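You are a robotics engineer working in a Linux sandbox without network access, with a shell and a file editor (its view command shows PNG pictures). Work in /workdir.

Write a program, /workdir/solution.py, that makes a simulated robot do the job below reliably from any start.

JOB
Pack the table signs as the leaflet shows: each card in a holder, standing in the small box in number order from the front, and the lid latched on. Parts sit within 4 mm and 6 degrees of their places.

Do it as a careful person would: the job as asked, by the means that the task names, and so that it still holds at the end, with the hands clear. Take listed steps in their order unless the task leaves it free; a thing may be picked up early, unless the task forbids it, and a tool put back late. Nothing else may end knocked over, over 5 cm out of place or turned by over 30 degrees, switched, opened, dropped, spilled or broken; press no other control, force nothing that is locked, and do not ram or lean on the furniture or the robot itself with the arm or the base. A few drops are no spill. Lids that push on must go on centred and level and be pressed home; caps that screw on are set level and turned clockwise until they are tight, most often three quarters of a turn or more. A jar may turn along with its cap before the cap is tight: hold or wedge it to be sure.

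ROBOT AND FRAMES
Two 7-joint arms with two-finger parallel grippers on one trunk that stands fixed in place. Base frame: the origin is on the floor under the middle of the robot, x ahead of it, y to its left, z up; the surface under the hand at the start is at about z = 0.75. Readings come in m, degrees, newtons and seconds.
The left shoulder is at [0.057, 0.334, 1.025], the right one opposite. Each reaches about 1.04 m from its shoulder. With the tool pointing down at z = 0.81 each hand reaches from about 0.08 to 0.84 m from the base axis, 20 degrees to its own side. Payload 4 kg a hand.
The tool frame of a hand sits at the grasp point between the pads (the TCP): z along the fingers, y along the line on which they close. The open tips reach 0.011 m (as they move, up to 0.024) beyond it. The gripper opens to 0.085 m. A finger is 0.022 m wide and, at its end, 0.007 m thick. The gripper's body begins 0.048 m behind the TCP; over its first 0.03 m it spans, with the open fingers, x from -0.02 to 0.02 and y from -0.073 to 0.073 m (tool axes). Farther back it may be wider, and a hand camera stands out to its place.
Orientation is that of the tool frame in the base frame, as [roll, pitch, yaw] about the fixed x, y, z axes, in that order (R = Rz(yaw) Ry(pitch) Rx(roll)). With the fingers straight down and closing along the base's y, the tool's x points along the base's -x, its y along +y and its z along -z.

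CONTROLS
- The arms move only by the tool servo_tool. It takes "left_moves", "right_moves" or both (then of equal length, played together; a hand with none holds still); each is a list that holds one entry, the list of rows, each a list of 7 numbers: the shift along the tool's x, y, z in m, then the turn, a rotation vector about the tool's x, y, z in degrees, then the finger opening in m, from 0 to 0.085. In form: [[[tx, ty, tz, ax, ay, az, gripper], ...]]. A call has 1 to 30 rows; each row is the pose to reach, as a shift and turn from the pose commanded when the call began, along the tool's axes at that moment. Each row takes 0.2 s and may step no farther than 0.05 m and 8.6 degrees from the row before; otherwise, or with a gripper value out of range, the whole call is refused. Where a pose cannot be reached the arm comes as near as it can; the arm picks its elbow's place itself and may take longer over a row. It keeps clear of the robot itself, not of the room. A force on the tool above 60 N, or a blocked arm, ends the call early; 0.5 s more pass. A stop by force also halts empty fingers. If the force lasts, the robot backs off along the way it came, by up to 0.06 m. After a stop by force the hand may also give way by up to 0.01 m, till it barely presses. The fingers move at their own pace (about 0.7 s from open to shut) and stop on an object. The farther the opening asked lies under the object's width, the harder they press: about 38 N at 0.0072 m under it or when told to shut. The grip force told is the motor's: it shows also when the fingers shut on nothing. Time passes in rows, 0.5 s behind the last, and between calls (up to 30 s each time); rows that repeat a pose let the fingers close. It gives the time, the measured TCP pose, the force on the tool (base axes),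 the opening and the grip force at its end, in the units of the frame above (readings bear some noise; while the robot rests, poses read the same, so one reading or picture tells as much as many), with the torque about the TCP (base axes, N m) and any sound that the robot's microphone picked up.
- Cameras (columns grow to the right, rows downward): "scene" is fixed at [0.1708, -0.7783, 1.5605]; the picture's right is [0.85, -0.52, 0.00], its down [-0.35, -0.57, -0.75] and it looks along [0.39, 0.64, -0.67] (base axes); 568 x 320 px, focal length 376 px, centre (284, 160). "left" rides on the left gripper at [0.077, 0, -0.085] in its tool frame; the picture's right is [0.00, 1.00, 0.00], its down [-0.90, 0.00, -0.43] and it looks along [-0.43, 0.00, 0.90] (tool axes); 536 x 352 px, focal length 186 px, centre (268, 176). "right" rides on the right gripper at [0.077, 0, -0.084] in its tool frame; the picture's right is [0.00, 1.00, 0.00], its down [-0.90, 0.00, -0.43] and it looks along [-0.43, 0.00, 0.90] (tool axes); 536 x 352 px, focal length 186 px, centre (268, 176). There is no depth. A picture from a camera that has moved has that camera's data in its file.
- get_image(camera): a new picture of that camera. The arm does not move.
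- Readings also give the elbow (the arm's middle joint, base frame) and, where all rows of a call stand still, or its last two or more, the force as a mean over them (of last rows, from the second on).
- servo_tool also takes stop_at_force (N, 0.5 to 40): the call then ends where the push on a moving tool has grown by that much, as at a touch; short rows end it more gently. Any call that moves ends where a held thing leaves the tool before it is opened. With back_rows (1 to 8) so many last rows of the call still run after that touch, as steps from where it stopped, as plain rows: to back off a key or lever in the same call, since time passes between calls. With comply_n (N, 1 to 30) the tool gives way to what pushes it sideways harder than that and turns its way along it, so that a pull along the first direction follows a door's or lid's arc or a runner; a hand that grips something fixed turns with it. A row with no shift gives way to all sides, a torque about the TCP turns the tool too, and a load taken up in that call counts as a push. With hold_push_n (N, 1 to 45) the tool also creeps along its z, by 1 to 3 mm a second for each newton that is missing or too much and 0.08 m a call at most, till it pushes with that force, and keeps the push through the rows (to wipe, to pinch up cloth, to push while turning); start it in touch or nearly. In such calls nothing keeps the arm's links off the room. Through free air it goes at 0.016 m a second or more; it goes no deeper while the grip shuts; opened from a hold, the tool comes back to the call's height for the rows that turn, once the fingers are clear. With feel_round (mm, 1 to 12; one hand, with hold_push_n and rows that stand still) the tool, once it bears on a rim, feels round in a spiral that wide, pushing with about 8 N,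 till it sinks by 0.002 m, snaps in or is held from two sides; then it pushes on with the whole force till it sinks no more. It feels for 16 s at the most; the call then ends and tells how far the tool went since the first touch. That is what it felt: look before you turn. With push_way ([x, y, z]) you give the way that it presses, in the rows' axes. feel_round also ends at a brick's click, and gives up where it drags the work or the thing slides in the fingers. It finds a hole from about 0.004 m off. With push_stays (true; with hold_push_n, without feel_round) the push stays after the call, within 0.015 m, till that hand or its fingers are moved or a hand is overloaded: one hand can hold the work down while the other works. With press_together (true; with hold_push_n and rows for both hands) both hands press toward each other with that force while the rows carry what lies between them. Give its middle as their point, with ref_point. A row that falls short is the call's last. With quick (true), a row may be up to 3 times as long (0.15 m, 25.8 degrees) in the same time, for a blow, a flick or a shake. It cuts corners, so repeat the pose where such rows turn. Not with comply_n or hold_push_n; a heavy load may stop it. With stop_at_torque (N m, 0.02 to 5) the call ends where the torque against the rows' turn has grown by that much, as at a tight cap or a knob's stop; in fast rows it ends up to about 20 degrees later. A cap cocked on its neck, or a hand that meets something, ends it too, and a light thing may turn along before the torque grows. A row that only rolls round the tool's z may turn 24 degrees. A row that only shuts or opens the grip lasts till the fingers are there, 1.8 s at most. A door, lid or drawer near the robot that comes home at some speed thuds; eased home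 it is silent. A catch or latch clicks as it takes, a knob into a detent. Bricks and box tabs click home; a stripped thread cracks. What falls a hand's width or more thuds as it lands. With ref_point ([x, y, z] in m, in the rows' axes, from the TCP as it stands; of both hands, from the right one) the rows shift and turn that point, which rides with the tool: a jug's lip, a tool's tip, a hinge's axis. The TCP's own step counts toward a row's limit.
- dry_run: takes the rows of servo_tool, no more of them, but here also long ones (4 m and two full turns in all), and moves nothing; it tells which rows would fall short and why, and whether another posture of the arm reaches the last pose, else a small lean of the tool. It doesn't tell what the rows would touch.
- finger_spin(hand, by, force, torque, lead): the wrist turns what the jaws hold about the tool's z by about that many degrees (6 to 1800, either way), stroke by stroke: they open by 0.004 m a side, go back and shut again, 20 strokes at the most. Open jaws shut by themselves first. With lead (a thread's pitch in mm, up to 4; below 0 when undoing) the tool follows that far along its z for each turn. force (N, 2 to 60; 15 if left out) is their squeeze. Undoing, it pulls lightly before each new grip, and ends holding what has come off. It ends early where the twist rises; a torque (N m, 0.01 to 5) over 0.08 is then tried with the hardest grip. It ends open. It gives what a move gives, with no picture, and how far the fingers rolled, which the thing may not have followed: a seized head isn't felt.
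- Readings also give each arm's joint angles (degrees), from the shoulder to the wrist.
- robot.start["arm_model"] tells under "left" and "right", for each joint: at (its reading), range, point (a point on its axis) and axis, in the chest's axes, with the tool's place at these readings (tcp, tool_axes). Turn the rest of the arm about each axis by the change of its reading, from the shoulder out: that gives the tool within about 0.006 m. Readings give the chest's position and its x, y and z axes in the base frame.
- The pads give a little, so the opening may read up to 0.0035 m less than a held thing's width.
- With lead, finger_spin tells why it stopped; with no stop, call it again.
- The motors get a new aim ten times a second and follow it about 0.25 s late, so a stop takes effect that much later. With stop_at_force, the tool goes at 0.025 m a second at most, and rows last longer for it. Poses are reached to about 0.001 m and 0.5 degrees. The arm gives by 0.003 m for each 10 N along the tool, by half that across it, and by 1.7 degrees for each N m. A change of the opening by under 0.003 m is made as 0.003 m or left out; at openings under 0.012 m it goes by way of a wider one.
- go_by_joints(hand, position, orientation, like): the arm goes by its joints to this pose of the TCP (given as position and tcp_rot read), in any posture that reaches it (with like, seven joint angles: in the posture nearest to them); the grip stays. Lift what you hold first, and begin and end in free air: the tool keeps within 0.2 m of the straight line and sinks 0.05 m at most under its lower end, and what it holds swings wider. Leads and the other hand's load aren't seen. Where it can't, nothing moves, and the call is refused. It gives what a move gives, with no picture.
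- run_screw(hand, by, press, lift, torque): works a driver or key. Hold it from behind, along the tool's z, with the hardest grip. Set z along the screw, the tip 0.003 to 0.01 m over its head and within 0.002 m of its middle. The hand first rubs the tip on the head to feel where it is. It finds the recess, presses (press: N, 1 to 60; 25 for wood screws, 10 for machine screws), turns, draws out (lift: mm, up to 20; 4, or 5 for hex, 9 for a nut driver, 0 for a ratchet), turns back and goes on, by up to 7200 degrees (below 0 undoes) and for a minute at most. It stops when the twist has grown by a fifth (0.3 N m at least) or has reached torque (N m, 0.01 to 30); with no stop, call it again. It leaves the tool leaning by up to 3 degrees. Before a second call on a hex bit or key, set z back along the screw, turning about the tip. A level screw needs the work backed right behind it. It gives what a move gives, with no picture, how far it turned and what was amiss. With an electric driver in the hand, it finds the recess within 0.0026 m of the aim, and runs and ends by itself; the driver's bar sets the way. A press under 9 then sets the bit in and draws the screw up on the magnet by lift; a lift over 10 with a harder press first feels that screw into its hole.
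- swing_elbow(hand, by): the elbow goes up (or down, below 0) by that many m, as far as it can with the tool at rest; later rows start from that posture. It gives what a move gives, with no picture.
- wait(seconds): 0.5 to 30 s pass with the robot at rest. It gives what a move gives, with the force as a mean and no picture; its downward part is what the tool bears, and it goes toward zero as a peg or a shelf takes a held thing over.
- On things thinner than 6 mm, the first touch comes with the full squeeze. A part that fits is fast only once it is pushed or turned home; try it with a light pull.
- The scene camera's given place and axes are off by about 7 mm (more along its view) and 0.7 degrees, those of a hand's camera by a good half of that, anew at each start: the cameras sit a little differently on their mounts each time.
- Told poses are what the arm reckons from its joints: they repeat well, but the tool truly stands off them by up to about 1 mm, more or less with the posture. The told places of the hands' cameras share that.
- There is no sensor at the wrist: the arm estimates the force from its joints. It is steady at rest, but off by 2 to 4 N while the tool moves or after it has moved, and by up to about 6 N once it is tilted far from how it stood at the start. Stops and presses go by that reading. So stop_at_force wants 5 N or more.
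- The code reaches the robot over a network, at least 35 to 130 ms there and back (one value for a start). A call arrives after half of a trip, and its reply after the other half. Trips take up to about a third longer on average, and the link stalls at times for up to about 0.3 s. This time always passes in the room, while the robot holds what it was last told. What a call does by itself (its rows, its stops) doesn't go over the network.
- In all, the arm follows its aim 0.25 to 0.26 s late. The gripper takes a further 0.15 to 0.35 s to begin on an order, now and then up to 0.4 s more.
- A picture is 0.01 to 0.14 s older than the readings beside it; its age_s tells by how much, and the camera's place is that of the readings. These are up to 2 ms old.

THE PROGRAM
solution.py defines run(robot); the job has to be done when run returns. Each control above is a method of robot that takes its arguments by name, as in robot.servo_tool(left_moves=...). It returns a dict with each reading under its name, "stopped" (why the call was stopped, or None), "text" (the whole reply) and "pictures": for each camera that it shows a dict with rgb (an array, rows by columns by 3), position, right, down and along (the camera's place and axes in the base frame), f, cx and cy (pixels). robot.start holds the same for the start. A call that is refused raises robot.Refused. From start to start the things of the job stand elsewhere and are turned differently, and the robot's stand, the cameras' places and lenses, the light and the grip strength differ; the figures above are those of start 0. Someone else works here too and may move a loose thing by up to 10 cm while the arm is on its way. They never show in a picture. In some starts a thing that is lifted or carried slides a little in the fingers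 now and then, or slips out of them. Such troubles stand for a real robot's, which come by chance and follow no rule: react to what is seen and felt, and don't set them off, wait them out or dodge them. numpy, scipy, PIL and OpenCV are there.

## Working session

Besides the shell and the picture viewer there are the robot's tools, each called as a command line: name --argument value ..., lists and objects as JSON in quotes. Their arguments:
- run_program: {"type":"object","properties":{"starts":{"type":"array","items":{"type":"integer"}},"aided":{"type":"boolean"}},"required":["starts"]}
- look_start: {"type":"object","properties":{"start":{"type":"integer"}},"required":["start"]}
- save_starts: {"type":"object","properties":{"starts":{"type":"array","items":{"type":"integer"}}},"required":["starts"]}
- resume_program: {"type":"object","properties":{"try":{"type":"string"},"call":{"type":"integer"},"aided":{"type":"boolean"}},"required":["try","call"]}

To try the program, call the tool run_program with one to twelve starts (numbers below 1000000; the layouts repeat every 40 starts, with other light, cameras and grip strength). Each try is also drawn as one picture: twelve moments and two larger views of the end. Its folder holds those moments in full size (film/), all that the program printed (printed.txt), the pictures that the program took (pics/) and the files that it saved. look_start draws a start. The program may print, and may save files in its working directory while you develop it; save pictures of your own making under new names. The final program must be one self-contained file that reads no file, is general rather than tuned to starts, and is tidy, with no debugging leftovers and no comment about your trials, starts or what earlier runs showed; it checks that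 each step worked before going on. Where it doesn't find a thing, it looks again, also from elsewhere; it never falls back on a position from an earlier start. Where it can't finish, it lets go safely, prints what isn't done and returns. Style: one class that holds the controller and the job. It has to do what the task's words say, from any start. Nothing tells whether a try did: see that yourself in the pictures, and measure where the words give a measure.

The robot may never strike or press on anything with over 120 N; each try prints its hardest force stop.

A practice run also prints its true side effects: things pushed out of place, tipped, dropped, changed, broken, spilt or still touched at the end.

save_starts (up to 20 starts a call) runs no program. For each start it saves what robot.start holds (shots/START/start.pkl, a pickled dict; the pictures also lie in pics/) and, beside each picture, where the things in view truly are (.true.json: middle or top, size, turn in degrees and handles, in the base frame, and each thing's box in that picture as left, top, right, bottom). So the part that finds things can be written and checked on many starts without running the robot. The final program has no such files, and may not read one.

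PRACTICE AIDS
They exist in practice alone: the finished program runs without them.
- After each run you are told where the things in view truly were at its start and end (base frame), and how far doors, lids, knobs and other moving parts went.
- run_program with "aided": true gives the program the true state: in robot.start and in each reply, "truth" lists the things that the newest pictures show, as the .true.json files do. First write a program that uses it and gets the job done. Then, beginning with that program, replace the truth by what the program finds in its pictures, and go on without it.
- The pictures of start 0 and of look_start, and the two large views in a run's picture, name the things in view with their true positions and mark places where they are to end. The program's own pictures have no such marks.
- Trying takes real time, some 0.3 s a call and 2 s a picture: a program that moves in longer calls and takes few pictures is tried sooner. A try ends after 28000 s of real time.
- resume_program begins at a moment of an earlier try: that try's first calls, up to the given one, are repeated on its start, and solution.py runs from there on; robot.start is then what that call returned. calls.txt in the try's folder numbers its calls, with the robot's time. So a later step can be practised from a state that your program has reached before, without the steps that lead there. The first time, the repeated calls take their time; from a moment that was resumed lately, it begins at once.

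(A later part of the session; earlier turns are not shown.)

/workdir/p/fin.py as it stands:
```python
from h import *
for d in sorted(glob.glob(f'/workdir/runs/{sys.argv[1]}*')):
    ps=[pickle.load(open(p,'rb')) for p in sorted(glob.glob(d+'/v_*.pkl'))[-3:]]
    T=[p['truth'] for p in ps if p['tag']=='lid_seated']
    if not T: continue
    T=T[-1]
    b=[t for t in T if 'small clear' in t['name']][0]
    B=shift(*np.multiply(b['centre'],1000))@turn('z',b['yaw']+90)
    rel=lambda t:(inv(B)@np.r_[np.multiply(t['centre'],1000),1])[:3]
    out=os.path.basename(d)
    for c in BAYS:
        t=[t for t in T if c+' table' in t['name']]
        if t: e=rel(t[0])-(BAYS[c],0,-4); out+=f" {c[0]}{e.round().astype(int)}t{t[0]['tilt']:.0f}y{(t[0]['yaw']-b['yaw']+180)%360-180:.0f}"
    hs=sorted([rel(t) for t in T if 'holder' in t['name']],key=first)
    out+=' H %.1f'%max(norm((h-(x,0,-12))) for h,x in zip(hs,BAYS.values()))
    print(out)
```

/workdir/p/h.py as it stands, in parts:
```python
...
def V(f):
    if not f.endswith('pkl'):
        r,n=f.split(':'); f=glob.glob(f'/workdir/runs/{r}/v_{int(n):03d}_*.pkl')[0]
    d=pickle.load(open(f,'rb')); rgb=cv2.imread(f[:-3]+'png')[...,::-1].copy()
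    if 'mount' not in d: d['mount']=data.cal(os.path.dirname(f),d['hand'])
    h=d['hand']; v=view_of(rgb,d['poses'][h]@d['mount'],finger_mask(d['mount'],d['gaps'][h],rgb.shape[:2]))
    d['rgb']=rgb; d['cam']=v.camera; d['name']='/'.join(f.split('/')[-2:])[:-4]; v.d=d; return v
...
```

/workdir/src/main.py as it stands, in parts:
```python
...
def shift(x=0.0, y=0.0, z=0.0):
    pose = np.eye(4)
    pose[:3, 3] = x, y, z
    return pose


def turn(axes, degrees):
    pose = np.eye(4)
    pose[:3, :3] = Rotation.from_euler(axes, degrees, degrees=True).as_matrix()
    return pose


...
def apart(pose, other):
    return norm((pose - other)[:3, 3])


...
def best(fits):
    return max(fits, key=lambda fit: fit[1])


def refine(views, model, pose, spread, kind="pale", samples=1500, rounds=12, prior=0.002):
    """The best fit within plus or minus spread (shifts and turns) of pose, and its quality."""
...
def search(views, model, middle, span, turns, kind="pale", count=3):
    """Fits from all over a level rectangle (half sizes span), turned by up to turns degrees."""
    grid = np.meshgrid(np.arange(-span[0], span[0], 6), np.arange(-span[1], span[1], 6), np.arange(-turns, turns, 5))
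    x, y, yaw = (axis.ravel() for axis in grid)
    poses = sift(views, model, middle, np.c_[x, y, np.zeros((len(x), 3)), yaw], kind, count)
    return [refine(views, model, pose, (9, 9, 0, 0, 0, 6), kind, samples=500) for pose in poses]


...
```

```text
truly, at the end (base frame, m): small clear box middle [0.595, -0.185, 0.797], turned -94.0 degrees; lid with the black handle middle [0.594, -0.186, 0.85], turned 86.0 degrees; acrylic sign holder middle [0.575, -0.183, 0.785], turned -94.0 degrees; red table card middle [0.534, -0.182, 0.793], turned -93.0 degrees; acrylic sign holder middle [0.656, -0.19, 0.785], turned -94.0 degrees; yellow table card middle [0.575, -0.184, 0.793], turned -94.0 degrees; acrylic sign holder middle [0.534, -0.182, 0.785], turned -93.0 degrees; green table card middle [0.615, -0.188, 0.793], turned -94.0 degrees; acrylic sign holder middle [0.615, -0.187, 0.785], turned -94.0 degrees; blue table card middle [0.656, -0.191, 0.793], turned -94.0 degrees; brown kit box left front ear middle [0.517, 0.491, 0.751], turned to -0.0 degrees (shut 90.0, open 0.0); brown kit box left side middle [0.517, 0.613, 0.751], turned to 0.0 degrees (shut 90.0, open 0.0); right latch of the small box middle [0.587, -0.292, 0.84], turned to -0.0 degrees (shut 0.0, open 158.0); marker pack middle [0.565, 0.335, 0.759], turned -3.0 degrees; brown kit box front wall middle [0.64, 0.49, 0.751], turned to -0.0 degrees (shut 90.0, open 0.0); brown kit box inner wall middle [0.64, 0.431, 0.751], turned to -0.0 degrees (shut 90.0, open 0.0)
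truly, parts that move: right latch of the small box turns from 0 (shut) to 158 (open) degrees: 158 at the start, -0 to 158 on the way, -0 at the end; left latch of the small box turns from 0 (shut) to 158 (open) degrees: 158 at the start, -0 to 158 on the way, 0 at the end; brown kit box inner wall turns from 90 (shut) to 0 (open) degrees: -0 at the start, -0 to -0 on the way, -0 at the end; brown kit box wall top turns from 90 (shut) to 0 (open) degrees: -0 at the start, -0 to -0 on the way, -0 at the end; brown kit box left front ear turns from 90 (shut) to 0 (open) degrees: -0 at the start, -0 to -0 on the way, -0 at the end; brown kit box front wall turns from 90 (shut) to 0 (open) degrees: -0 at the start, -0 to -0 on the way, -0 at the end; brown kit box left side turns from 90 (shut) to 0 (open) degrees: 0 at the start, 0 to 0 on the way, 0 at the end; brown kit box right front ear turns from 90 (shut) to 0 (open) degrees: -0 at the start, -0 to -0 on the way, -0 at the end
  (call 9, picture 0)
The signs are packed and latched in.
t 458.2 calls 276 pictures 76

start 187: the program ran to its end; ended at 707 s after 388 calls; force stops 0; side effects: none; picture: runs/111_start187/film.png
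truly, at the start (base frame, m): small clear box middle [0.583, -0.199, 0.797], turned -89.0 degrees; lid with the black handle middle [0.562, -0.475, 0.769], turned 72.0 degrees; acrylic sign holder middle [0.467, 0.013, 0.781], turned -97.0 degrees; red table card middle [0.717, 0.219, 0.791], turned 6.0 degrees; acrylic sign holder middle [0.543, 0.05, 0.781], turned -100.0 degrees; yellow table card middle [0.723, 0.16, 0.791], turned 6.0 degrees; acrylic sign holder middle [0.629, 0.044, 0.781], turned -89.0 degrees; green table card middle [0.713, 0.249, 0.791], turned 6.0 degrees; acrylic sign holder middle [0.723, 0.028, 0.781], turned -74.0 degrees; blue table card middle [0.721, 0.186, 0.791], turned 6.0 degrees; brown kit box left side middle [0.467, 0.613, 0.751], turned to 0.0 degrees (shut 90.0, open 0.0); brown kit box left back ear middle [0.467, 0.736, 0.751], turned to 0.0 degrees (shut 90.0, open 0.0); brown kit box left front ear middle [0.467, 0.491, 0.751], turned to -0.0 degrees (shut 90.0, open 0.0); brown kit box middle [0.59, 0.613, 0.751], turned 0.0 degrees; brown kit box back wall middle [0.59, 0.736, 0.751], turned to -0.0 degrees (shut 90.0, open 0.0); brown kit box front wall middle [0.59, 0.49, 0.751], turned to -0.0 degrees (shut 90.0, open 0.0)
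truly, at the end (base frame, m): small clear box middle [0.582, -0.186, 0.797], turned -88.0 degrees; lid with the black handle middle [0.582, -0.188, 0.85], turned 92.0 degrees; acrylic sign holder middle [0.561, -0.187, 0.785], turned -88.0 degrees; red table card middle [0.521, -0.189, 0.793], turned -88.0 degrees; acrylic sign holder middle [0.644, -0.184, 0.785], turned -88.0 degrees; yellow table card middle [0.562, -0.188, 0.793], turned -88.0 degrees; acrylic sign holder middle [0.521, -0.189, 0.785], turned -88.0 degrees; green table card middle [0.602, -0.187, 0.793], turned -88.0 degrees; acrylic sign holder middle [0.602, -0.186, 0.785], turned -88.0 degrees; blue table card middle [0.643, -0.185, 0.793], turned -88.0 degrees; brown kit box left front ear middle [0.467, 0.491, 0.751], turned to -0.0 degrees (shut 90.0, open 0.0); brown kit box left side middle [0.467, 0.613, 0.751], turned to 0.0 degrees (shut 90.0, open 0.0); right latch of the small box middle [0.586, -0.293, 0.84], turned to -0.0 degrees (shut 0.0, open 158.0); brown kit box front wall middle [0.59, 0.49, 0.751], turned to -0.0 degrees (shut 90.0, open 0.0); brown kit box wall top middle [0.59, 0.46, 0.751], turned to -0.0 degrees (shut 90.0, open 0.0); marker pack middle [0.515, 0.335, 0.759], turned -3.0 degrees
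truly, parts that move: brown kit box left side turns from 90 (shut) to 0 (open) degrees: 0 at the start, 0 to 0 on the way, 0 at the end; brown kit box left back ear turns from 90 (shut) to 0 (open) degrees: 0 at the start, 0 to 0 on the way, 0 at the end; brown kit box left front ear turns from 90 (shut) to 0 (open) degrees: -0 at the start, -0 to -0 on the way, -0 at the end; brown kit box back wall turns from 90 (shut) to 0 (open) degrees: -0 at the start, -0 to -0 on the way, -0 at the end; brown kit box front wall turns from 90 (shut) to 0 (open) degrees: -0 at the start, -0 to -0 on the way, -0 at the end; brown kit box wall top turns from 90 (shut) to 0 (open) degrees: -0 at the start, -0 to -0 on the way, -0 at the end; brown kit box inner wall turns from 90 (shut) to 0 (open) degrees: -0 at the start, -0 to -0 on the way, -0 at the end; right latch of the small box turns from 0 (shut) to 158 (open) degrees: 158 at the start, -0 to 158 on the way, -0 at the end
  (call 8, picture 0)
  high touch seat 14.4 call 34
  MISS put_aside right [ 0.8 -1.2  3.4 -0.1  0.3 -0.2] [ 634.9 -193.5  930.   -10.     0.5   91.5] [ -4.  42. -35.  77.  30.  60.  56.] call 38
  high touch put_aside 18.5 call 40
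  (call 48, picture 11)
  high touch put_aside 16.6 call 94
  (call 102, picture 27)
  high touch seat 14.8 call 128
  MISS put_aside right [ 3.9  1.5  3.8 -0.5  0.4 -0.3] [ 535.4 -189.8  930.    10.8    0.1   93.1] [ -6.  45. -43.  74.  24.  81.  58.] call 132
  high touch put_aside 16.8 call 134
  (call 142, picture 38)
The signs are packed and latched in.
t 707.1 calls 388 pictures 109

start 188: the program ran to its end; ended at 536 s after 306 calls; force stops 1, the hardest at 60 N; side effects: none; picture: runs/111_start188/film.png
truly, at the start (base frame, m): small clear box middle [0.621, -0.169, 0.797], turned -97.0 degrees; lid with the black handle middle [0.6, -0.433, 0.769], turned -179.0 degrees; acrylic sign holder middle [0.489, 0.063, 0.781], turned -90.0 degrees; red table card middle [0.655, 0.27, 0.791], turned -13.0 degrees; acrylic sign holder middle [0.6, 0.056, 0.781], turned -84.0 degrees; yellow table card middle [0.642, 0.211, 0.791], turned -13.0 degrees; acrylic sign holder middle [0.669, 0.063, 0.781], turned -95.0 degrees; green table card middle [0.662, 0.299, 0.791], turned -13.0 degrees; acrylic sign holder middle [0.854, 0.038, 0.781], turned -78.0 degrees; blue table card middle [0.648, 0.237, 0.791], turned -13.0 degrees; right latch of the small box middle [0.607, -0.282, 0.81], turned to 158.0 degrees (shut 0.0, open 158.0); card rack middle [0.651, 0.253, 0.76], turned -13.0 degrees; left latch of the small box middle [0.635, -0.057, 0.81], turned to 158.0 degrees (shut 0.0, open 158.0); marker pack middle [0.565, 0.385, 0.759], turned -3.0 degrees; red timer middle [0.715, 0.385, 0.759], turned -95.0 degrees; table sign leaflet middle [0.841, -0.358, 0.895], turned -91.0 degrees
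truly, at the end (base frame, m): small clear box middle [0.628, -0.169, 0.797], turned -98.0 degrees; lid with the black handle middle [0.627, -0.168, 0.85], turned -98.0 degrees; acrylic sign holder middle [0.607, -0.167, 0.785], turned -98.0 degrees; red table card middle [0.567, -0.161, 0.793], turned -97.0 degrees; acrylic sign holder middle [0.688, -0.178, 0.785], turned -98.0 degrees; yellow table card middle [0.607, -0.166, 0.793], turned -98.0 degrees; acrylic sign holder middle [0.567, -0.162, 0.785], turned -97.0 degrees; green table card middle [0.647, -0.171, 0.793], turned -97.0 degrees; acrylic sign holder middle [0.647, -0.171, 0.785], turned -97.0 degrees; blue table card middle [0.688, -0.178, 0.793], turned -98.0 degrees; brown kit box left front ear middle [0.517, 0.541, 0.751], turned to -0.0 degrees (shut 90.0, open 0.0); marker pack middle [0.565, 0.385, 0.759], turned -3.0 degrees; brown kit box left side middle [0.517, 0.663, 0.751], turned to 0.0 degrees (shut 90.0, open 0.0); right latch of the small box middle [0.614, -0.276, 0.84], turned to -0.0 degrees (shut 0.0, open 158.0); brown kit box inner wall middle [0.64, 0.481, 0.751], turned to -0.0 degrees (shut 90.0, open 0.0); brown kit box front wall middle [0.64, 0.54, 0.751], turned to -0.0 degrees (shut 90.0, open 0.0)
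truly, parts that move: right latch of the small box turns from 0 (shut) to 158 (open) degrees: 158 at the start, -0 to 158 on the way, -0 at the end; left latch of the small box turns from 0 (shut) to 158 (open) degrees: 158 at the start, -0 to 158 on the way, -0 at the end; brown kit box inner wall turns from 90 (shut) to 0 (open) degrees: -0 at the start, -0 to -0 on the way, -0 at the end; brown kit box left front ear turns from 90 (shut) to 0 (open) degrees: -0 at the start, -0 to -0 on the way, -0 at the end; brown kit box left side turns from 90 (shut) to 0 (open) degrees: 0 at the start, 0 to 0 on the way, 0 at the end; brown kit box wall top turns from 90 (shut) to 0 (open) degrees: -0 at the start, -0 to -0 on the way, -0 at the end; brown kit box front wall turns from 90 (shut) to 0 (open) degrees: -0 at the start, -0 to -0 on the way, -0 at the end
  (call 8, picture 0)
Trouble: the left hand lost what it held.
  (call 135, picture 35)
  askew 0.58 [-27, 383, 42] 3 true [([-26, 383, 42], 3)] call 149 picture 41
The signs are packed and latched in.
t 536.1 calls 306 pictures 86

start 189: the program ran to its end; ended at 441 s after 269 calls; force stops 0; side effects: none; picture: runs/111_start189/film.png
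truly, at the start (base frame, m): small clear box middle [0.525, -0.091, 0.797], turned -90.0 degrees; lid with the black handle middle [0.505, -0.345, 0.769], turned 77.0 degrees; acrylic sign holder middle [0.426, 0.125, 0.781], turned -86.0 degrees; red table card middle [0.483, 0.317, 0.791], turned -14.0 degrees; acrylic sign holder middle [0.486, 0.121, 0.781], turned -87.0 degrees; yellow table card middle [0.469, 0.259, 0.791], turned -14.0 degrees; acrylic sign holder middle [0.566, 0.125, 0.781], turned -82.0 degrees; green table card middle [0.49, 0.346, 0.791], turned -14.0 degrees; acrylic sign holder middle [0.668, 0.113, 0.781], turned -85.0 degrees; blue table card middle [0.475, 0.284, 0.791], turned -14.0 degrees; right latch of the small box middle [0.525, -0.205, 0.81], turned to 158.0 degrees (shut 0.0, open 158.0); left latch of the small box middle [0.525, 0.022, 0.81], turned to 158.0 degrees (shut 0.0, open 158.0); card rack middle [0.479, 0.301, 0.76], turned -14.0 degrees; marker pack middle [0.465, 0.435, 0.759], turned -3.0 degrees; table sign leaflet middle [0.76, -0.275, 0.895], turned -90.0 degrees
truly, at the end (base frame, m): small clear box middle [0.526, -0.091, 0.797], turned -90.0 degrees; lid with the black handle middle [0.525, -0.091, 0.85], turned 90.0 degrees; acrylic sign holder middle [0.505, -0.09, 0.785], turned -90.0 degrees; red table card middle [0.465, -0.09, 0.793], turned -90.0 degrees; acrylic sign holder middle [0.587, -0.091, 0.785], turned -90.0 degrees; yellow table card middle [0.505, -0.09, 0.793], turned -90.0 degrees; acrylic sign holder middle [0.465, -0.09, 0.785], turned -90.0 degrees; green table card middle [0.546, -0.091, 0.793], turned -90.0 degrees; acrylic sign holder middle [0.546, -0.092, 0.785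], turned -90.0 degrees; blue table card middle [0.587, -0.091, 0.793], turned -90.0 degrees; marker pack middle [0.465, 0.435, 0.759], turned -3.0 degrees; brown kit box left front ear middle [0.417, 0.591, 0.751], turned to -0.0 degrees (shut 90.0, open 0.0); brown kit box inner wall middle [0.54, 0.531, 0.751], turned to -0.0 degrees (shut 90.0, open 0.0); brown kit box wall top middle [0.54, 0.56, 0.751], turned to -0.0 degrees (shut 90.0, open 0.0); brown kit box front wall middle [0.54, 0.59, 0.751], turned to -0.0 degrees (shut 90.0, open 0.0); red timer middle [0.615, 0.435, 0.759], turned -95.0 degrees
truly, parts that move: right latch of the small box turns from 0 (shut) to 158 (open) degrees: 158 at the start, -0 to 158 on the way, 0 at the end; left latch of the small box turns from 0 (shut) to 158 (open) degrees: 158 at the start, -0 to 158 on the way, -0 at the end; brown kit box inner wall turns from 90 (shut) to 0 (open) degrees: -0 at the start, -0 to -0 on the way, -0 at the end; brown kit box left front ear turns from 90 (shut) to 0 (open) degrees: -0 at the start, -0 to -0 on the way, -0 at the end; brown kit box wall top turns from 90 (shut) to 0 (open) degrees: -0 at the start, -0 to -0 on the way, -0 at the end; brown kit box front wall turns from 90 (shut) to 0 (open) degrees: -0 at the start, -0 to -0 on the way, -0 at the end
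  (call 8, picture 0)
The signs are packed and latched in.
t 440.9 calls 269 pictures 76

start 190: the program ran to its end; ended at 605 s after 333 calls; force stops 0; side effects: none; picture: runs/111_start190/film.png
truly, at the start (base frame, m): small clear box middle [0.595, -0.229, 0.797], turned -88.0 degrees; lid with the black handle middle [0.561, -0.499, 0.769], turned -19.0 degrees; acrylic sign holder middle [0.463, 0.015, 0.781], turned -69.0 degrees; red table card middle [0.615, 0.184, 0.791], turned 0.0 degrees; acrylic sign holder middle [0.55, 0.006, 0.781], turned -90.0 degrees; yellow table card middle [0.615, 0.124, 0.791], turned 0.0 degrees; acrylic sign holder middle [0.614, -0.009, 0.781], turned -90.0 degrees; green table card middle [0.615, 0.214, 0.791], turned 0.0 degrees; acrylic sign holder middle [0.692, -0.009, 0.781], turned 105.0 degrees; blue table card middle [0.615, 0.15, 0.791], turned 0.0 degrees; right latch of the small box middle [0.599, -0.343, 0.81], turned to 158.0 degrees (shut 0.0, open 158.0); card rack middle [0.615, 0.167, 0.76], turned 0.0 degrees; left latch of the small box middle [0.59, -0.116, 0.81], turned to 158.0 degrees (shut 0.0, open 158.0); marker pack middle [0.515, 0.285, 0.759], turned -3.0 degrees; table sign leaflet middle [0.807, -0.402, 0.895], turned -91.0 degrees; red timer middle [0.665, 0.285, 0.759], turned -95.0 degrees
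truly, at the end (base frame, m): small clear box middle [0.583, -0.23, 0.797], turned -84.0 degrees; lid with the black handle middle [0.582, -0.229, 0.85], turned 96.0 degrees; acrylic sign holder middle [0.562, -0.234, 0.785], turned -84.0 degrees; red table card middle [0.521, -0.238, 0.793], turned -84.0 degrees; acrylic sign holder middle [0.644, -0.225, 0.785], turned -85.0 degrees; yellow table card middle [0.562, -0.235, 0.793], turned -84.0 degrees; acrylic sign holder middle [0.522, -0.237, 0.785], turned -84.0 degrees; green table card middle [0.603, -0.228, 0.793], turned -84.0 degrees; acrylic sign holder middle [0.604, -0.228, 0.785], turned 96.0 degrees; blue table card middle [0.644, -0.225, 0.793], turned -85.0 degrees; brown kit box left front ear middle [0.467, 0.441, 0.751], turned to -0.0 degrees (shut 90.0, open 0.0); brown kit box left side middle [0.467, 0.563, 0.751], turned to 0.0 degrees (shut 90.0, open 0.0); right latch of the small box middle [0.594, -0.337, 0.84], turned to -0.0 degrees (shut 0.0, open 158.0); brown kit box front wall middle [0.59, 0.44, 0.751], turned to -0.0 degrees (shut 90.0, open 0.0); brown kit box middle [0.59, 0.563, 0.751], turned 0.0 degrees; brown kit box wall top middle [0.59, 0.41, 0.751], turned to -0.0 degrees (shut 90.0, open 0.0)
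truly, parts that move: right latch of the small box turns from 0 (shut) to 158 (open) degrees: 158 at the start, -0 to 158 on the way, -0 at the end; left latch of the small box turns from 0 (shut) to 158 (open) degrees: 158 at the start, -0 to 158 on the way, -0 at the end; brown kit box inner wall turns from 90 (shut) to 0 (open) degrees: -0 at the start, -0 to -0 on the way, -0 at the end; brown kit box wall top turns from 90 (shut) to 0 (open) degrees: -0 at the start, -0 to -0 on the way, -0 at the end; brown kit box left front ear turns from 90 (shut) to 0 (open) degrees: -0 at the start, -0 to -0 on the way, -0 at the end; brown kit box front wall turns from 90 (shut) to 0 (open) degrees: -0 at the start, -0 to -0 on the way, -0 at the end; brown kit box left side turns from 90 (shut) to 0 (open) degrees: 0 at the start, 0 to 0 on the way, 0 at the end
  (call 8, picture 0)
  high touch seat 14.1 call 94
  MISS put_aside right [ 3.8 -4.   6.6  1.1  0.3 -0.5] [ 606.8 -231.   930.    -1.1    0.1   94.3] [ -6.  42. -31.  73.  22.  70.  69.] call 98
  high touch put_aside 13.0 call 100
  (call 108, picture 26)
The yellow card met the edge of its holder.
The blue card met the edge of its holder.
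The signs are packed and latched in.
t 605.2 calls 333 pictures 93

start 191: the program ran to its end; ended at 540 s after 320 calls; force stops 0; side effects: none; picture: runs/111_start191/film.png
truly, at the start (base frame, m): small clear box middle [0.577, -0.13, 0.797], turned -87.0 degrees; lid with the black handle middle [0.578, -0.424, 0.769], turned -119.0 degrees; acrylic sign holder middle [0.467, 0.145, 0.781], turned -82.0 degrees; red table card middle [0.567, 0.328, 0.791], turned -10.0 degrees; acrylic sign holder middle [0.531, 0.092, 0.781], turned -90.0 degrees; yellow table card middle [0.556, 0.269, 0.791], turned -10.0 degrees; acrylic sign holder middle [0.596, 0.141, 0.781], turned -84.0 degrees; green table card middle [0.572, 0.358, 0.791], turned -10.0 degrees; acrylic sign holder middle [0.736, 0.083, 0.781], turned -26.0 degrees; blue table card middle [0.561, 0.295, 0.791], turned -10.0 degrees; left latch of the small box middle [0.571, -0.017, 0.81], turned to 158.0 degrees (shut 0.0, open 158.0); card rack middle [0.564, 0.312, 0.76], turned -10.0 degrees; right latch of the small box middle [0.583, -0.244, 0.81], turned to 158.0 degrees (shut 0.0, open 158.0); marker pack middle [0.515, 0.435, 0.759], turned -3.0 degrees; red timer middle [0.665, 0.435, 0.759], turned -95.0 degrees; table sign leaflet middle [0.809, -0.29, 0.895], turned -90.0 degrees
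truly, at the end (base frame, m): small clear box middle [0.577, -0.133, 0.797], turned -88.0 degrees; lid with the black handle middle [0.575, -0.134, 0.85], turned -89.0 degrees; acrylic sign holder middle [0.556, -0.134, 0.785], turned -88.0 degrees; red table card middle [0.515, -0.136, 0.793], turned -88.0 degrees; acrylic sign holder middle [0.638, -0.132, 0.785], turned -89.0 degrees; yellow table card middle [0.556, -0.134, 0.793], turned -88.0 degrees; acrylic sign holder middle [0.515, -0.136, 0.785], turned -88.0 degrees; green table card middle [0.597, -0.131, 0.793], turned -88.0 degrees; acrylic sign holder middle [0.597, -0.132, 0.785], turned -88.0 degrees; blue table card middle [0.638, -0.132, 0.793], turned -89.0 degrees; right latch of the small box middle [0.58, -0.24, 0.84], turned to -0.0 degrees (shut 0.0, open 158.0); brown kit box middle [0.59, 0.713, 0.751], turned 0.0 degrees; brown kit box right side middle [0.713, 0.713, 0.751], turned to 0.0 degrees (shut 90.0, open 0.0); table sign leaflet middle [0.809, -0.29, 0.895], turned -90.0 degrees
truly, parts that move: left latch of the small box turns from 0 (shut) to 158 (open) degrees: 158 at the start, -0 to 158 on the way, -0 at the end; right latch of the small box turns from 0 (shut) to 158 (open) degrees: 158 at the start, -0 to 158 on the way, -0 at the end; brown kit box inner wall turns from 90 (shut) to 0 (open) degrees: -0 at the start, -0 to -0 on the way, -0 at the end; brown kit box left front ear turns from 90 (shut) to 0 (open) degrees: -0 at the start, -0 to -0 on the way, -0 at the end; brown kit box wall top turns from 90 (shut) to 0 (open) degrees: -0 at the start, -0 to -0 on the way, -0 at the end; brown kit box front wall turns from 90 (shut) to 0 (open) degrees: -0 at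 the start, -0 to -0 on the way, -0 at the end; brown kit box right side turns from 90 (shut) to 0 (open) degrees: 0 at the start, 0 to 0 on the way, 0 at the end
  (call 8, picture 0)
Trouble: the holder is not where it was seen.
  (call 83, picture 22)
  (call 116, picture 32)
The signs are packed and latched in.
t 539.8 calls 320 pictures 93
```

```bash
cd /workdir/p; python fin.py 111 2>&1 | cut -c1-200; cd ..; sed -n 895,1135p src/main.py
```

```text
111_start180 r[2 0 0]t0y0 y[ 0 -1  0]t0y0 g[0 1 0]t0y0 b[ 0 -1  0]t0y0 H 1.1
111_start181 r[-1  0  0]t0y0 y[0 2 0]t0y0 g[1 1 0]t0y0 b[0 0 0]t0y-1 H 1.1
111_start182 r[0 0 0]t0y-1 y[0 1 0]t0y0 g[-1  1  0]t0y0 b[0 1 0]t0y0 H 1.2
111_start183 r[0 0 0]t0y1 y[0 0 0]t0y1 g[0 1 0]t0y0 b[0 0 0]t0y0 H 2.1
111_start184 r[0 1 0]t0y-1 y[1 1 0]t0y0 g[0 1 0]t0y-1 b[0 0 0]t0y-1 H 1.3
111_start185 r[0 1 0]t0y0 y[0 2 0]t0y-1 g[0 0 0]t0y0 b[0 0 0]t0y0 H 1.1
111_start186 r[ 0 -1  0]t0y1 y[0 0 0]t0y0 g[ 0 -2  0]t0y0 b[ 0 -2  0]t0y0 H 1.3
111_start187 r[ 0 -1  0]t0y0 y[ 0 -1  0]t0y0 g[-1 -2  0]t0y0 b[-1 -1  0]t0y0 H 1.0
111_start188 r[ 0 -1  0]t0y1 y[-1  0  0]t0y0 g[-1  1  0]t0y1 b[-1 -1  0]t0y0 H 1.6
111_start189 r[0 1 0]t0y0 y[0 1 0]t0y0 g[0 0 0]t0y0 b[0 0 0]t0y0 H 1.1
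111_start190 r[-1 -1  0]t0y0 y[-1 -3  0]t0y0 g[0 0 0]t0y0 b[ 0 -1  0]t0y-1 H 2.0
111_start191 r[-1 -1  0]t0y0 y[-1  0  0]t0y0 g[0 1 0]t0y0 b[-1 -1  0]t0y-1 H 1.2

    def mouth(self, hand, colour, grip, height):
        """A card with its foot this high over its holder's mouth; at the end of the reach it leans to the robot."""
        mouth = facing(self.box @ self.slots[colour], yaw_of(self.box) - 90 * SIDE[hand]) @ shift(z=62)
        cards = [mouth @ turn("x", -lean) @ shift(z=height) for lean in np.linspace(0, 4 * (hand == "right"), 9)]
        return next((card for card in cards if reaches(hand, card @ grip)), cards[-1])

    def reaches_mouth(self, hand, colour, grip):
        high = (grip @ (0, 0, TIP, 1))[2] > 38
        return high and reaches(hand, *(self.mouth(hand, colour, grip, height) @ grip for height in (-35, 50)))

    def showing(self, hand):
        """Where a hand shows its card, and the pose from which the other hand looks at the card's face."""
        card = shift(np.clip(self.box[0, 3], 540, 640), self.box[1, 3] + 215, 865) @ turn("z", -15 * SIDE[hand])
        return card, card @ shift(0, -135 * SIDE[hand], 50) @ tool(90 * SIDE[hand], 58)

    def see_flat(self, hand, colour, guess):
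        self.travel(hand, shift(*guess[:2, 3], 900) @ tool(-45 * SIDE[hand], 20))
        views = [self.look(hand)]
        fits = search(views, CARD_FLAT, shift(*guess[:2, 3], TABLE), (110, 110), 180, colour, count=12)
        flat, quality = best(refine(views, CARD_FLAT, fit, (3, 60, 0, 0, 0, 2), colour) for fit, _ in fits)
        require(quality > 0.5, f"the {colour} card is not where it was seen")
        return flat

    def rub(self, hand, opening, poses):
        """Presses the fingertips on a flat card and takes it along."""
        self.park(OTHER[hand])
        self.travel(hand, shift(z=35) @ poses[0], opening)
        self.move(hand, shift(z=-10) @ poses[0], step=5, stop_at_force=6)
        require(self.aim[hand][2, 3] - poses[0][2, 3] < 8, f"something is in the way of the {hand} hand")
        press = {"pressing": True, "hold_push_n": 10, "push_way": (-self.aim[hand][2, :3]).tolist()}
        self.play({hand: [self.aim[hand]] * 3}, **press)
        self.aim[hand] = self.pose(hand)
        rise = self.aim[hand][2, 3] - poses[0][2, 3]
        self.move(hand, *(shift(z=rise) @ pose for pose in poses[1:]), step=15, **press)
        self.aim[hand] = self.pose(hand)
        self.move(hand, shift(z=25) @ self.aim[hand], step=15)

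    def plan_stroke(self, start, end, leans):
        """The hand, and its poses with the shut fingertips at start and at end."""
        blocks, plans = self.obstacles(), []
        for hand, heading, lean in product(SIDE, (-90, -45, 0), leans):
            tips = shift(z=lean / 6) @ tool(heading * SIDE[hand], lean) @ shift(z=-TIP)
            ends = [shift(*place[:3, 3]) @ tips for place in (start, end)]
            if reaches(hand, *ends):
                plans.append((max(0, 15 - clearance(gripper_balls(0), blocks, *ends)) + 0.1 * lean, hand, ends))
        require(plans, "no hand can get at the fallen card")
        return min(plans, key=first)[1:]

    def drag_card(self, start, end):
        hand, ends = self.plan_stroke(level(start, TABLE + 2), level(end, TABLE + 2), (0, 20, 35))
        self.rub(hand, 0, ends)
        return hand

    def rake(self, card):
        """Draws a card by its far edge off the thing that it lies on, toward the lane."""
        way = (self.lane() - card @ shift(z=35))[:2, 3]
        way /= norm(way)
        rim = [card @ shift(x, 0, z) for x, z in ((0, 0), (0, 70), (-70, 35), (70, 35))]
        behind = shift(*-19 * way, -8) @ max(rim, key=lambda point: point[2, 3] - way @ point[:2, 3])
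        behind[2, 3] = max(behind[2, 3], TABLE + 18)
        hand, (start, _) = self.plan_stroke(behind, shift(*60 * way) @ behind, (0,))
        self.park(OTHER[hand])
        self.travel(hand, shift(z=35) @ start, opening=0)
        self.move(hand, start, step=5, stop_at_force=5)
        self.move(hand, shift(*70 * way) @ self.aim[hand], step=5, stop_at_force=10)
        self.move(hand, shift(*-5 * way, 25) @ self.aim[hand], step=15)

    def turn_card(self, flat, twist):
        """A flat card turns with two fingertips only while it slides, so they go round in small circles."""
        hand = min(SIDE, key=lambda hand: abs(norm(stretch(hand, flat @ tool())) - 500))
        press = facing(flat, -20 * SIDE[hand] - twist / 2) @ shift(z=12.5) @ tool()
        laps = np.ceil(abs(twist) / 22)
        self.rub(hand, OPEN, [shift(18 * np.cos(2 * np.pi * laps * share) - 18, 18 * np.sin(2 * np.pi * laps * share))
                              @ press @ turn("z", -twist * share) for share in np.linspace(0, 1, int(8 * laps) + 1)])
        return hand

    @staticmethod
    def edge_grip(card):
        """The tool round the near end of a flat card's header, rolled up so that the hand clears the table."""
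        return card @ shift(-48, 0, 59) @ turn("x", -30 * card[2, 1]) @ pinch(-10, 0)

    def plan_edge(self, flat):
        """The hand, and where a flat card has to lie for it with one end over the table's edge."""
        blocks, plans = self.obstacles() + [(self.edge @ shift(300, 0, -50), (300, 900, 50))], []
        for hand, y, skew in product(SIDE, range(-90, 91, 15), range(-15, 16, 5)):
            goal = self.edge @ shift(15, self.lane()[1, 3] + y) @ turn("z", skew - 90 * SIDE[hand])
            around = self.edge_grip(facing(goal @ LYING, 0))
            if reaches(hand, around, around @ shift(z=-45)):
                room = clearance(gripper_balls(34), blocks, around, around @ shift(z=-45))
                twist = abs(offset(goal, flat)[5])
                plans.append((30 * max(0, 10 - room) + 0.3 * abs(y) + abs(skew) + 0.5 * twist, hand, goal))
        require(plans, "no hand can get at the table's edge")
        return min(plans, key=first)[1:]

    def take_flat_card(self, colour, flat):
        """Slides a fallen card part way over the table's edge and takes it there by its faces."""
        taker, goal = self.plan_edge(flat)
        hand = "left" if flat[1, 3] > 0 else "right"
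        self.park(OTHER[hand])
        for _ in range(10):
            flat = self.see_flat(hand, colour, flat)
            twist = offset(goal, flat)[5]
            if abs(twist) > 12 and apart(flat, self.lane()) > 35:
                hand, flat = self.drag_card(flat, self.lane()), self.lane()
            elif abs(twist) > 12:
                hand = self.turn_card(flat, np.clip(1.15 * twist, -66, 66))
            elif apart(flat, goal) > 15 or abs(flat[0, 3] - goal[0, 3]) > 4:
                hand, flat = self.drag_card(shift(35) @ flat, shift(35) @ goal), goal
            else:
                break
        else:
            raise RuntimeError(f"the {colour} card does not get to the table's edge")
        self.park(OTHER[taker])
        around = self.edge_grip(facing(goal @ LYING, 0))
        around[1, 3] = self.edge_grip(facing(flat @ LYING, 0))[1, 3]
        self.travel(taker, around @ shift(z=-45), opening=34)
        self.approach(taker, around)
        self.fingers(taker, 0)
        self.move(taker, shift(z=50) @ around, step=10)
        self.grasp(taker, self.pose(taker) @ inv(pinch(48, 0, -48)), 1.6)
        self.move(taker, shift(20, 0, 110) @ around, shift(110, 0, 200) @ around, step=25)
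        self.home(taker)

    def find_card(self, colour):
        """The best fit of a card that has fallen on or against something, at the rack or at the box."""
        views, fits = self.overview + self.inspect("right"), []
        for middle, span, turns in ((self.lane() @ shift(0, 90, 11), (140, 210, 11), (180, 15, 45)),
                                    (self.box @ shift(z=50), (90, 110, 46), (180, 15, 90)),
                                    (self.box @ shift(z=25), (70, 70, 22), (180, 60, 90))):
            fits += search_askew(views, CARD_FACE, middle, span, turns, kind=colour)
        return refine(views, CARD_FACE, best(fits)[0], (25, 2, 2, 3, 3, 3), colour, samples=8000, rounds=20)

    def lay_down(self, hand):
        """Stands the held card in the lane so that it leans away from the table's edge, and lets it fall flat."""
        pose = self.lane() @ shift(-40) @ turn("y", 20) @ tool(-90 * SIDE[hand], 25)
        corners = pose @ self.held[hand] @ np.array(list(product((-70, 70), (0,), (0, 70), (1,)))).T
        pose = shift(*(pose[:2, 3] - corners[:2].mean(1)), TABLE - corners[2].min()) @ pose
        self.rise(hand, 1010)
        self.move(hand, shift(z=1010 - pose[2, 3]) @ pose, shift(z=30) @ pose)
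        self.move(hand, shift(z=-40) @ self.aim[hand], step=5, stop_at_force=6)
        self.release(hand, 14, 40)

    def take_askew_card(self, colour, card):
        """Pinches a card by a raised edge; one that lies low and flat is drawn down onto the table."""
        crowded = card[2, 2] < 0.94 and self.attempt % 2  # its top may rest against another card's
        grips = [(cost + crowded * grip[0] + flip / 6,
                  shift(z=35) @ turn("xz", (flip, end)) @ shift(z=-35) @ pinch(*grip))
                 for flip, end, (cost, *grip) in product((0, 180), (0, 180), CARD_GRIPS)]
        plans = (abs(card[2, 1]) < 0.8 or card[2, 3] > TABLE + 60) and self.plan_rescue(card, grips, 1.6)
        if not plans:
            return self.rake(card)
        hand, grip, _ = plans[0]
        self.rescue(card, plans[0], 1.6)
        self.held[hand] = self.held[hand] @ turn("z", 180 * (grip[0, 0] < 0))
        if grip[2, 2] > -0.4:
            self.lay_down(hand)

    def take_card(self, colour):
        flat, quality = best(search(self.overview, CARD_FLAT, shift(620, 100, TABLE), (330, 400), 180, colour))
        if quality > 0.45:
            self.cards.pop(colour, None)
            return self.take_flat_card(colour, flat)
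        guess = self.cards.get(colour)
        if guess is None or self.attempt:
            card, quality = self.find_card(colour)
            if quality > 0.28 and (guess is None or quality > match(self.overview, CARD_FACE, guess, colour) + 0.2):
                self.cards.pop(colour, None)
                return self.take_askew_card(colour, card)
        require(guess is not None, f"the {colour} card is not to be seen")
        self.park("right")
        direct = [pinch(47, lean, -0.75 * lean) for lean in (10, 20, 30, 40)]
        grips = [grip for grip in direct if self.reaches_mouth("left", colour, grip)]
        grips += [pinch(47, lean, lean - 70) for lean in (40, 30, 20, 10)]  # these leave room for the other hand
        grip = next((grip for grip in grips if reaches("left", guess @ grip, guess @ grip @ shift(z=-40))), None)
        require(grip is not None, f"the {colour} card is out of reach")
        self.travel("left", guess @ grip @ shift(z=-70))
        card = locate([self.look("left")], CARD_TOP, guess, 0.25, colour + " card", colour, (3, 3, 0, 0, 0, 1.5))
        require(apart(card, guess) < 22, f"the {colour} card has been moved")
        self.fingers("left", 14)
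        self.move("left", card @ grip @ shift(z=-45))
        again, quality = refine([self.look("left")], CARD_TOP, card, (25, 6, 0, 0, 0, 3), colour)
        require(quality > 0.25 and apart(again, card) < 5, f"the {colour} card has been moved")
        self.approach("left", card @ grip)
        self.grasp("left", card, 1.6)
        del self.cards[colour]
        self.carry("left", card @ shift(z=25), card @ shift(z=110), step=20)

    def measure_card(self, hand, colour):
        """The other hand looks at how the card sits in the fingers."""
        card, witness = self.showing(hand)
        self.travel(hand, card @ inv(self.held[hand]))
        self.travel(OTHER[hand], self.carried(hand) @ inv(card) @ witness)
        views, guess, pads = [self.look(OTHER[hand])], self.carried(hand), self.pose(hand) @ shift(z=14)
        card = inv(pads) @ guess
        slid, _ = refine(views, placed(CARD_FACE, card), pads, (18, 0, 18, 0, 45, 0), colour, samples=15000)
        seen, quality = refine(views, CARD_FACE, slid @ card, (4, 4, 4, 0, 3, 0), colour)
        require(quality > 0.45, f"the {colour} card is not to be seen in the hand")
        self.held[hand] = self.held[hand] @ nudges([offset(seen, guess) * (1, 0, 1, 0, 1, 0)])[0]

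    def hand_over(self, giver):
        taker = OTHER[giver]
        self.park(taker)
        card = shift(np.clip(self.box[0, 3] - 40, 520, 640), self.box[1, 3] + 215, 865) @ turn("z", -90 * SIDE[giver])
        self.carry(giver, card)
        grip = card @ turn("z", 180) @ pinch(50, 44, -42)
        self.travel(taker, grip @ shift(z=-60), opening=20)
        self.approach(taker, grip)
        self.grasp(taker, self.carried(giver) @ turn("z", 180), 1.6)
        self.origin[taker] = self.origin[giver]
        self.release(giver, 20, 32)
        self.park(giver)

    def insert_card(self, colour):
        if not self.held:
            self.take_card(colour)
        if not self.held:
            return
        for _ in range(3):
            hand = next(iter(self.held))
            self.measure_card(hand, colour)
            if self.reaches_mouth(hand, colour, inv(self.held[hand])):
                break
            self.hand_over(hand)
        else:
            raise RuntimeError(f"no hand reaches the holder for the {colour} card")
        self.park(OTHER[hand])
        over = partial(self.mouth, hand, colour, inv(self.held[hand]))
        self.carry(hand, shift(*self.box[:2, 1] * 180) @ over(50), over(50))
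        self.find_box([self.look(hand)])
        self.carry(hand, over(44), over(14), step=15)
        self.find_box([self.look(hand)])
        self.carry(hand, over(10), over(-36), step=4, stop_at_force=6)
        if offset(self.carried(hand), over(0))[2] < -25:
            self.release(hand, 14, 50)
        else:
            print(f"The {colour} card met the edge of its holder.")
            self.carry(hand, over(50), step=15)

    def card_seated(self, colour):
        views = self.inspect(min(SIDE, key=lambda hand: apart(self.aim[hand], self.box)))
```

```bash
cd /workdir; sed -n '/SURVEY call 102/,+14p' runs/111_start181/log.txt | cut -c1-170; grep -B7 "SURVEY call 102" runs/111_start181/log.txt | cut -c1-170
```

```text
SURVEY call 102 t 165.0 picture 27
 30 survey        EDGE      bright q 1.07 step [50.5  0.   0.   0.   0.  -0.1]
 32 card_seated   BOX       pale   q 0.78 step [-0.  -0.2 -0.6  0.   0.   0. ] err [-0.7 -1.  -0.6] yaw -0.2 tilt 0
 32 card_seated   CARD_TOP  red    q 0.01 step [-1.2 -3.9 20.  -0.   1.3 -0.1] err [-442.   101.4   11.8] yaw 15.0 tilt 3
 32 find_card     CARD_FACE red    q 0.29 step [ 0. -0.  0.  0. -0.  0.] err [  0.6 -17.6  -9. ] yaw -0.5 tilt 3
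 33 take_card     CARD_TOP  red    q 0.54 step [-0.1 -0.   0.   0.   0.   0. ] err [0.4 1.8 0. ] yaw 0.2 tilt 3
 34 take_card     CARD_TOP  red    q 0.64 step [0.2 0.3 0.  0.  0.  0. ] err [0.6 2.  0. ] yaw 0.2 tilt 3
    shut left 1.5 call 123
 35 measure_card  ?         red    q 0.92 step [-1.6  0.   0.8  0.  -0.1  0. ] err [-11.8  -0.4  10. ] yaw -0.2 tilt 0
 35 measure_card  CARD_FACE red    q 0.95 step [ 0.2 -1.1  1.   0.  -0.1  0. ] err [-0.9 -0.6 -0.5] yaw -0.0 tilt 0
 36 insert_card   BOX       pale   q 0.78 step [-0.   0.   0.1  0.   0.   0. ] err [-0.3 -0.3  0.1] yaw -0.3 tilt 0
 37 insert_card   BOX       pale   q 0.72 step [ 0.1 -0.1 -0.1  0.   0.   0. ] err [ 0.1 -0.7 -0.1] yaw -0.4 tilt 0
 39 card_seated   BOX       pale   q 0.78 step [-0.1  0.1  0.3  0.   0.   0.1] err [-0.1 -0.6  0.3] yaw -0.2 tilt 0
 39 card_seated   CARD_TOP  red    q 0.65 step [-4.2 -0.5 -2.3 -0.   3.4  0.3] err [-0.8 -0.1 -2.1] yaw 0.4 tilt 0
 39 card_seated   BOX       pale   q 0.78 step [-0.1  0.1  0.3  0.   0.   0. ] err [-0.1 -0.6  0.3] yaw -0.3 tilt 0
 26 bay_filled    HOLDER    pale   q 0.44 step [-4.   0.1  0.   0.   0.   0.4] err [-4.2  1.  -0.6] yaw 0.2 tilt 0
 26 bay_filled    HOLDER    pale   q 0.40 step [ 1.  -0.9  0.   0.   0.   0.1] err [-0.4  1.2 -0.6] yaw -0.0 tilt 0
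 26 bay_filled    HOLDER    pale   q 0.41 step [-0.  -0.4  0.   0.   0.  -0.2] err [-0.6  1.1 -0.6] yaw -0.4 tilt 0
 26 bay_filled    HOLDER    pale   q 0.54 step [ 0.2 -0.2  0.   0.   0.  -0.2] err [-0.4  0.7 -0.6] yaw -0.4 tilt 0
 26 card_seated   BOX       pale   q 0.77 step [-0.  -0.1 -0.6  0.   0.   0. ] err [-0.8 -0.9 -0.6] yaw -0.2 tilt 0
 26 card_seated   CARD_TOP  red    q 0.01 step [  2.3   1.5 -17.3   0.    0.3   1.6] err [-434.9  120.6  -18. ] yaw 16.8 tilt 3
 26 find_card     CARD_FACE red    q 0.29 step [ 0.  0. -0.  0. -0.  0.] err [ 10.9  11.  -43.1] yaw 0.4 tilt 3
SURVEY call 102 t 165.0 picture 27
```

```bash
cd /workdir; cat p/h.py; cat > p/q1.py <<'EOF'
import sys,glob
from h import *
import main as M
for d in sorted(glob.glob('/workdir/runs/111_*')+glob.glob('/workdir/runs/108_*')):
    r=d.split('/')[-1]
    views=[V(f'{r}:{k}') for k in (1,2,3,4)]
    out=[]
    for c in M.BAYS:
        card,q=M.best(M.search(views,M.CARD_TOP,M.shift(620,260,756),(270,220),50,c))
        t=[t for v in views for t in v.truth if c+' table' in t['name']][-1]
        true=M.shift(t['centre'][0]*1000,t['centre'][1]*1000,756)@M.turn('z',t['yaw'])
        _,qt=M.refine(views,M.CARD_TOP,true,(3,3,0,0,0,2),c)
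        out.append(f"{c[0]} {q:.2f}/{qt:.2f} {M.apart(card,true):3.0f}")
    print(r,' | '.join(out),flush=True)
EOF
cd p; python q1.py
```

```text
import sys,glob,pickle,os
sys.path.insert(0,'/workdir/src')
import data
from data import plane,grid,tile,as_frame,true,true_box
from main import *
import main
np.set_printoptions(precision=1,suppress=True,linewidth=170)
def files(tag,runs): return sorted(glob.glob(f'/workdir/runs/{runs}*/v_*_{tag}.pkl'))
def V(f):
    if not f.endswith('pkl'):
        r,n=f.split(':'); f=glob.glob(f'/workdir/runs/{r}/v_{int(n):03d}_*.pkl')[0]
    d=pickle.load(open(f,'rb')); rgb=cv2.imread(f[:-3]+'png')[...,::-1].copy()
    if 'mount' not in d: d['mount']=data.cal(os.path.dirname(f),d['hand'])
    h=d['hand']; v=view_of(rgb,d['poses'][h]@d['mount'],finger_mask(d['mount'],d['gaps'][h],rgb.shape[:2]))
    d['rgb']=rgb; d['cam']=v.camera; d['name']='/'.join(f.split('/')[-2:])[:-4]; v.d=d; return v
def pairs(tag,runs):
    fs=files(tag,runs); out=[]; k=0
    while k<len(fs)-1:
        a,b=fs[k],fs[k+1]
        if os.path.dirname(a)==os.path.dirname(b) and int(os.path.basename(b)[2:5])==int(os.path.basename(a)[2:5])+1: out.append((a,b)); k+=2
        else: k+=1
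    return out
def truths(vs,name):
    out=[]
    for v in vs:
        for t in v.d['truth']:
            if name in t['name'] and t not in out: out.append(t)
    return out
def draw(view,model,pose,im=None,s=2,kind='pale'):
    if im is None: im=cv2.resize(view.d['rgb'][...,::-1],None,fx=s,fy=s,interpolation=cv2.INTER_CUBIC)
    r,w=responses(view,model,pose[None],kind,0.8)
    q=((model[:,0]@pose.T)[:,:3]-view.camera[:3,3])@view.camera[:3,:3]; uv=CENTRE+FOCAL*q[:,:2]/q[:,2:]
    for (u,v),a,b in zip(uv,r[0],w[0]):
        if b>0.3: cv2.circle(im,(int(((u+.5)*s-.5)*8),int(((v+.5)*s-.5)*8)),8,(0,255,0) if a>0.4 else (0,255,255) if a>0 else (0,0,255),-1,shift=3)
    return imTraceback (most recent call last):
  File "/workdir/p/q1.py", line 10, in <module>
    t=[t for v in views for t in v.truth if c+' table' in t['name']][-1]
                                 ^^^^^^^
AttributeError: 'types.SimpleNamespace' object has no attribute 'truth'
```

```bash
cd /workdir/p; sed -i "s/for t in v.truth if/for t in v.d['truth'] if/" q1.py; python q1.py
```

```text
108_start170 r 0.53/0.53   2 | y 0.39/0.37   4 | g 0.56/0.56   1 | b 0.48/0.48   3
108_start171 r 0.55/0.55   1 | y 0.48/0.48   2 | g 0.61/0.61   3 | b 0.55/0.55   4
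108_start172 r 0.47/0.47   2 | y 0.45/0.45   1 | g 0.46/0.46   1 | b 0.52/0.52   2
108_start173 r 0.48/0.48   2 | y 0.36/0.36   3 | g 0.53/0.53   1 | b 0.48/0.48   3
108_start174 r 0.43/0.43   1 | y 0.45/0.45   2 | g 0.46/0.46   1 | b 0.52/0.52   2
108_start175 r 0.42/0.42   1 | y 0.40/0.40   2 | g 0.44/0.44   2 | b 0.46/0.46   2
108_start176 r 0.46/0.46   1 | y 0.37/0.37   2 | g 0.51/0.51   0 | b 0.51/0.51   2
108_start177 r 0.41/0.41   1 | y 0.43/0.44   3 | g 0.39/0.39   2 | b 0.48/0.48   2
108_start178 r 0.46/0.46   1 | y 0.41/0.41   2 | g 0.52/0.52   2 | b 0.50/0.50   3
108_start179 r 0.45/0.45   1 | y 0.44/0.45   0 | g 0.48/0.48   1 | b 0.48/0.48   3
111_start180 r 0.51/0.51   1 | y 0.41/0.41   2 | g 0.51/0.51   2 | b 0.54/0.54   2
111_start181 r 0.22/0.22   2 | y 0.36/0.36   1 | g 0.25/0.25   2 | b 0.37/0.37   2
111_start182 r 0.42/0.42   4 | y 0.39/0.39   3 | g 0.45/0.45   3 | b 0.49/0.49   2
111_start183 r 0.45/0.45   0 | y 0.40/0.40   1 | g 0.48/0.48   0 | b 0.48/0.48   3
111_start184 r 0.48/0.48   2 | y 0.39/0.39   4 | g 0.51/0.51   1 | b 0.54/0.54   2
111_start185 r 0.51/0.51   1 | y 0.40/0.40   2 | g 0.53/0.53   1 | b 0.48/0.48   2
111_start186 r 0.54/0.54   3 | y 0.44/0.44   3 | g 0.54/0.54   1 | b 0.58/0.58   2
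111_start187 r 0.47/0.47   3 | y 0.39/0.38   4 | g 0.52/0.52   1 | b 0.47/0.47   4
111_start188 r 0.50/0.50   1 | y 0.47/0.47   1 | g 0.50/0.50   1 | b 0.58/0.57   3
111_start189 r 0.48/0.48   1 | y 0.48/0.48   1 | g 0.49/0.49   2 | b 0.58/0.58   2
111_start190 r 0.39/0.39   1 | y 0.38/0.38   2 | g 0.42/0.42   1 | b 0.45/0.45   3
111_start191 r 0.50/0.50   1 | y 0.52/0.52   2 | g 0.61/0.61   1 | b 0.56/0.56   2
```

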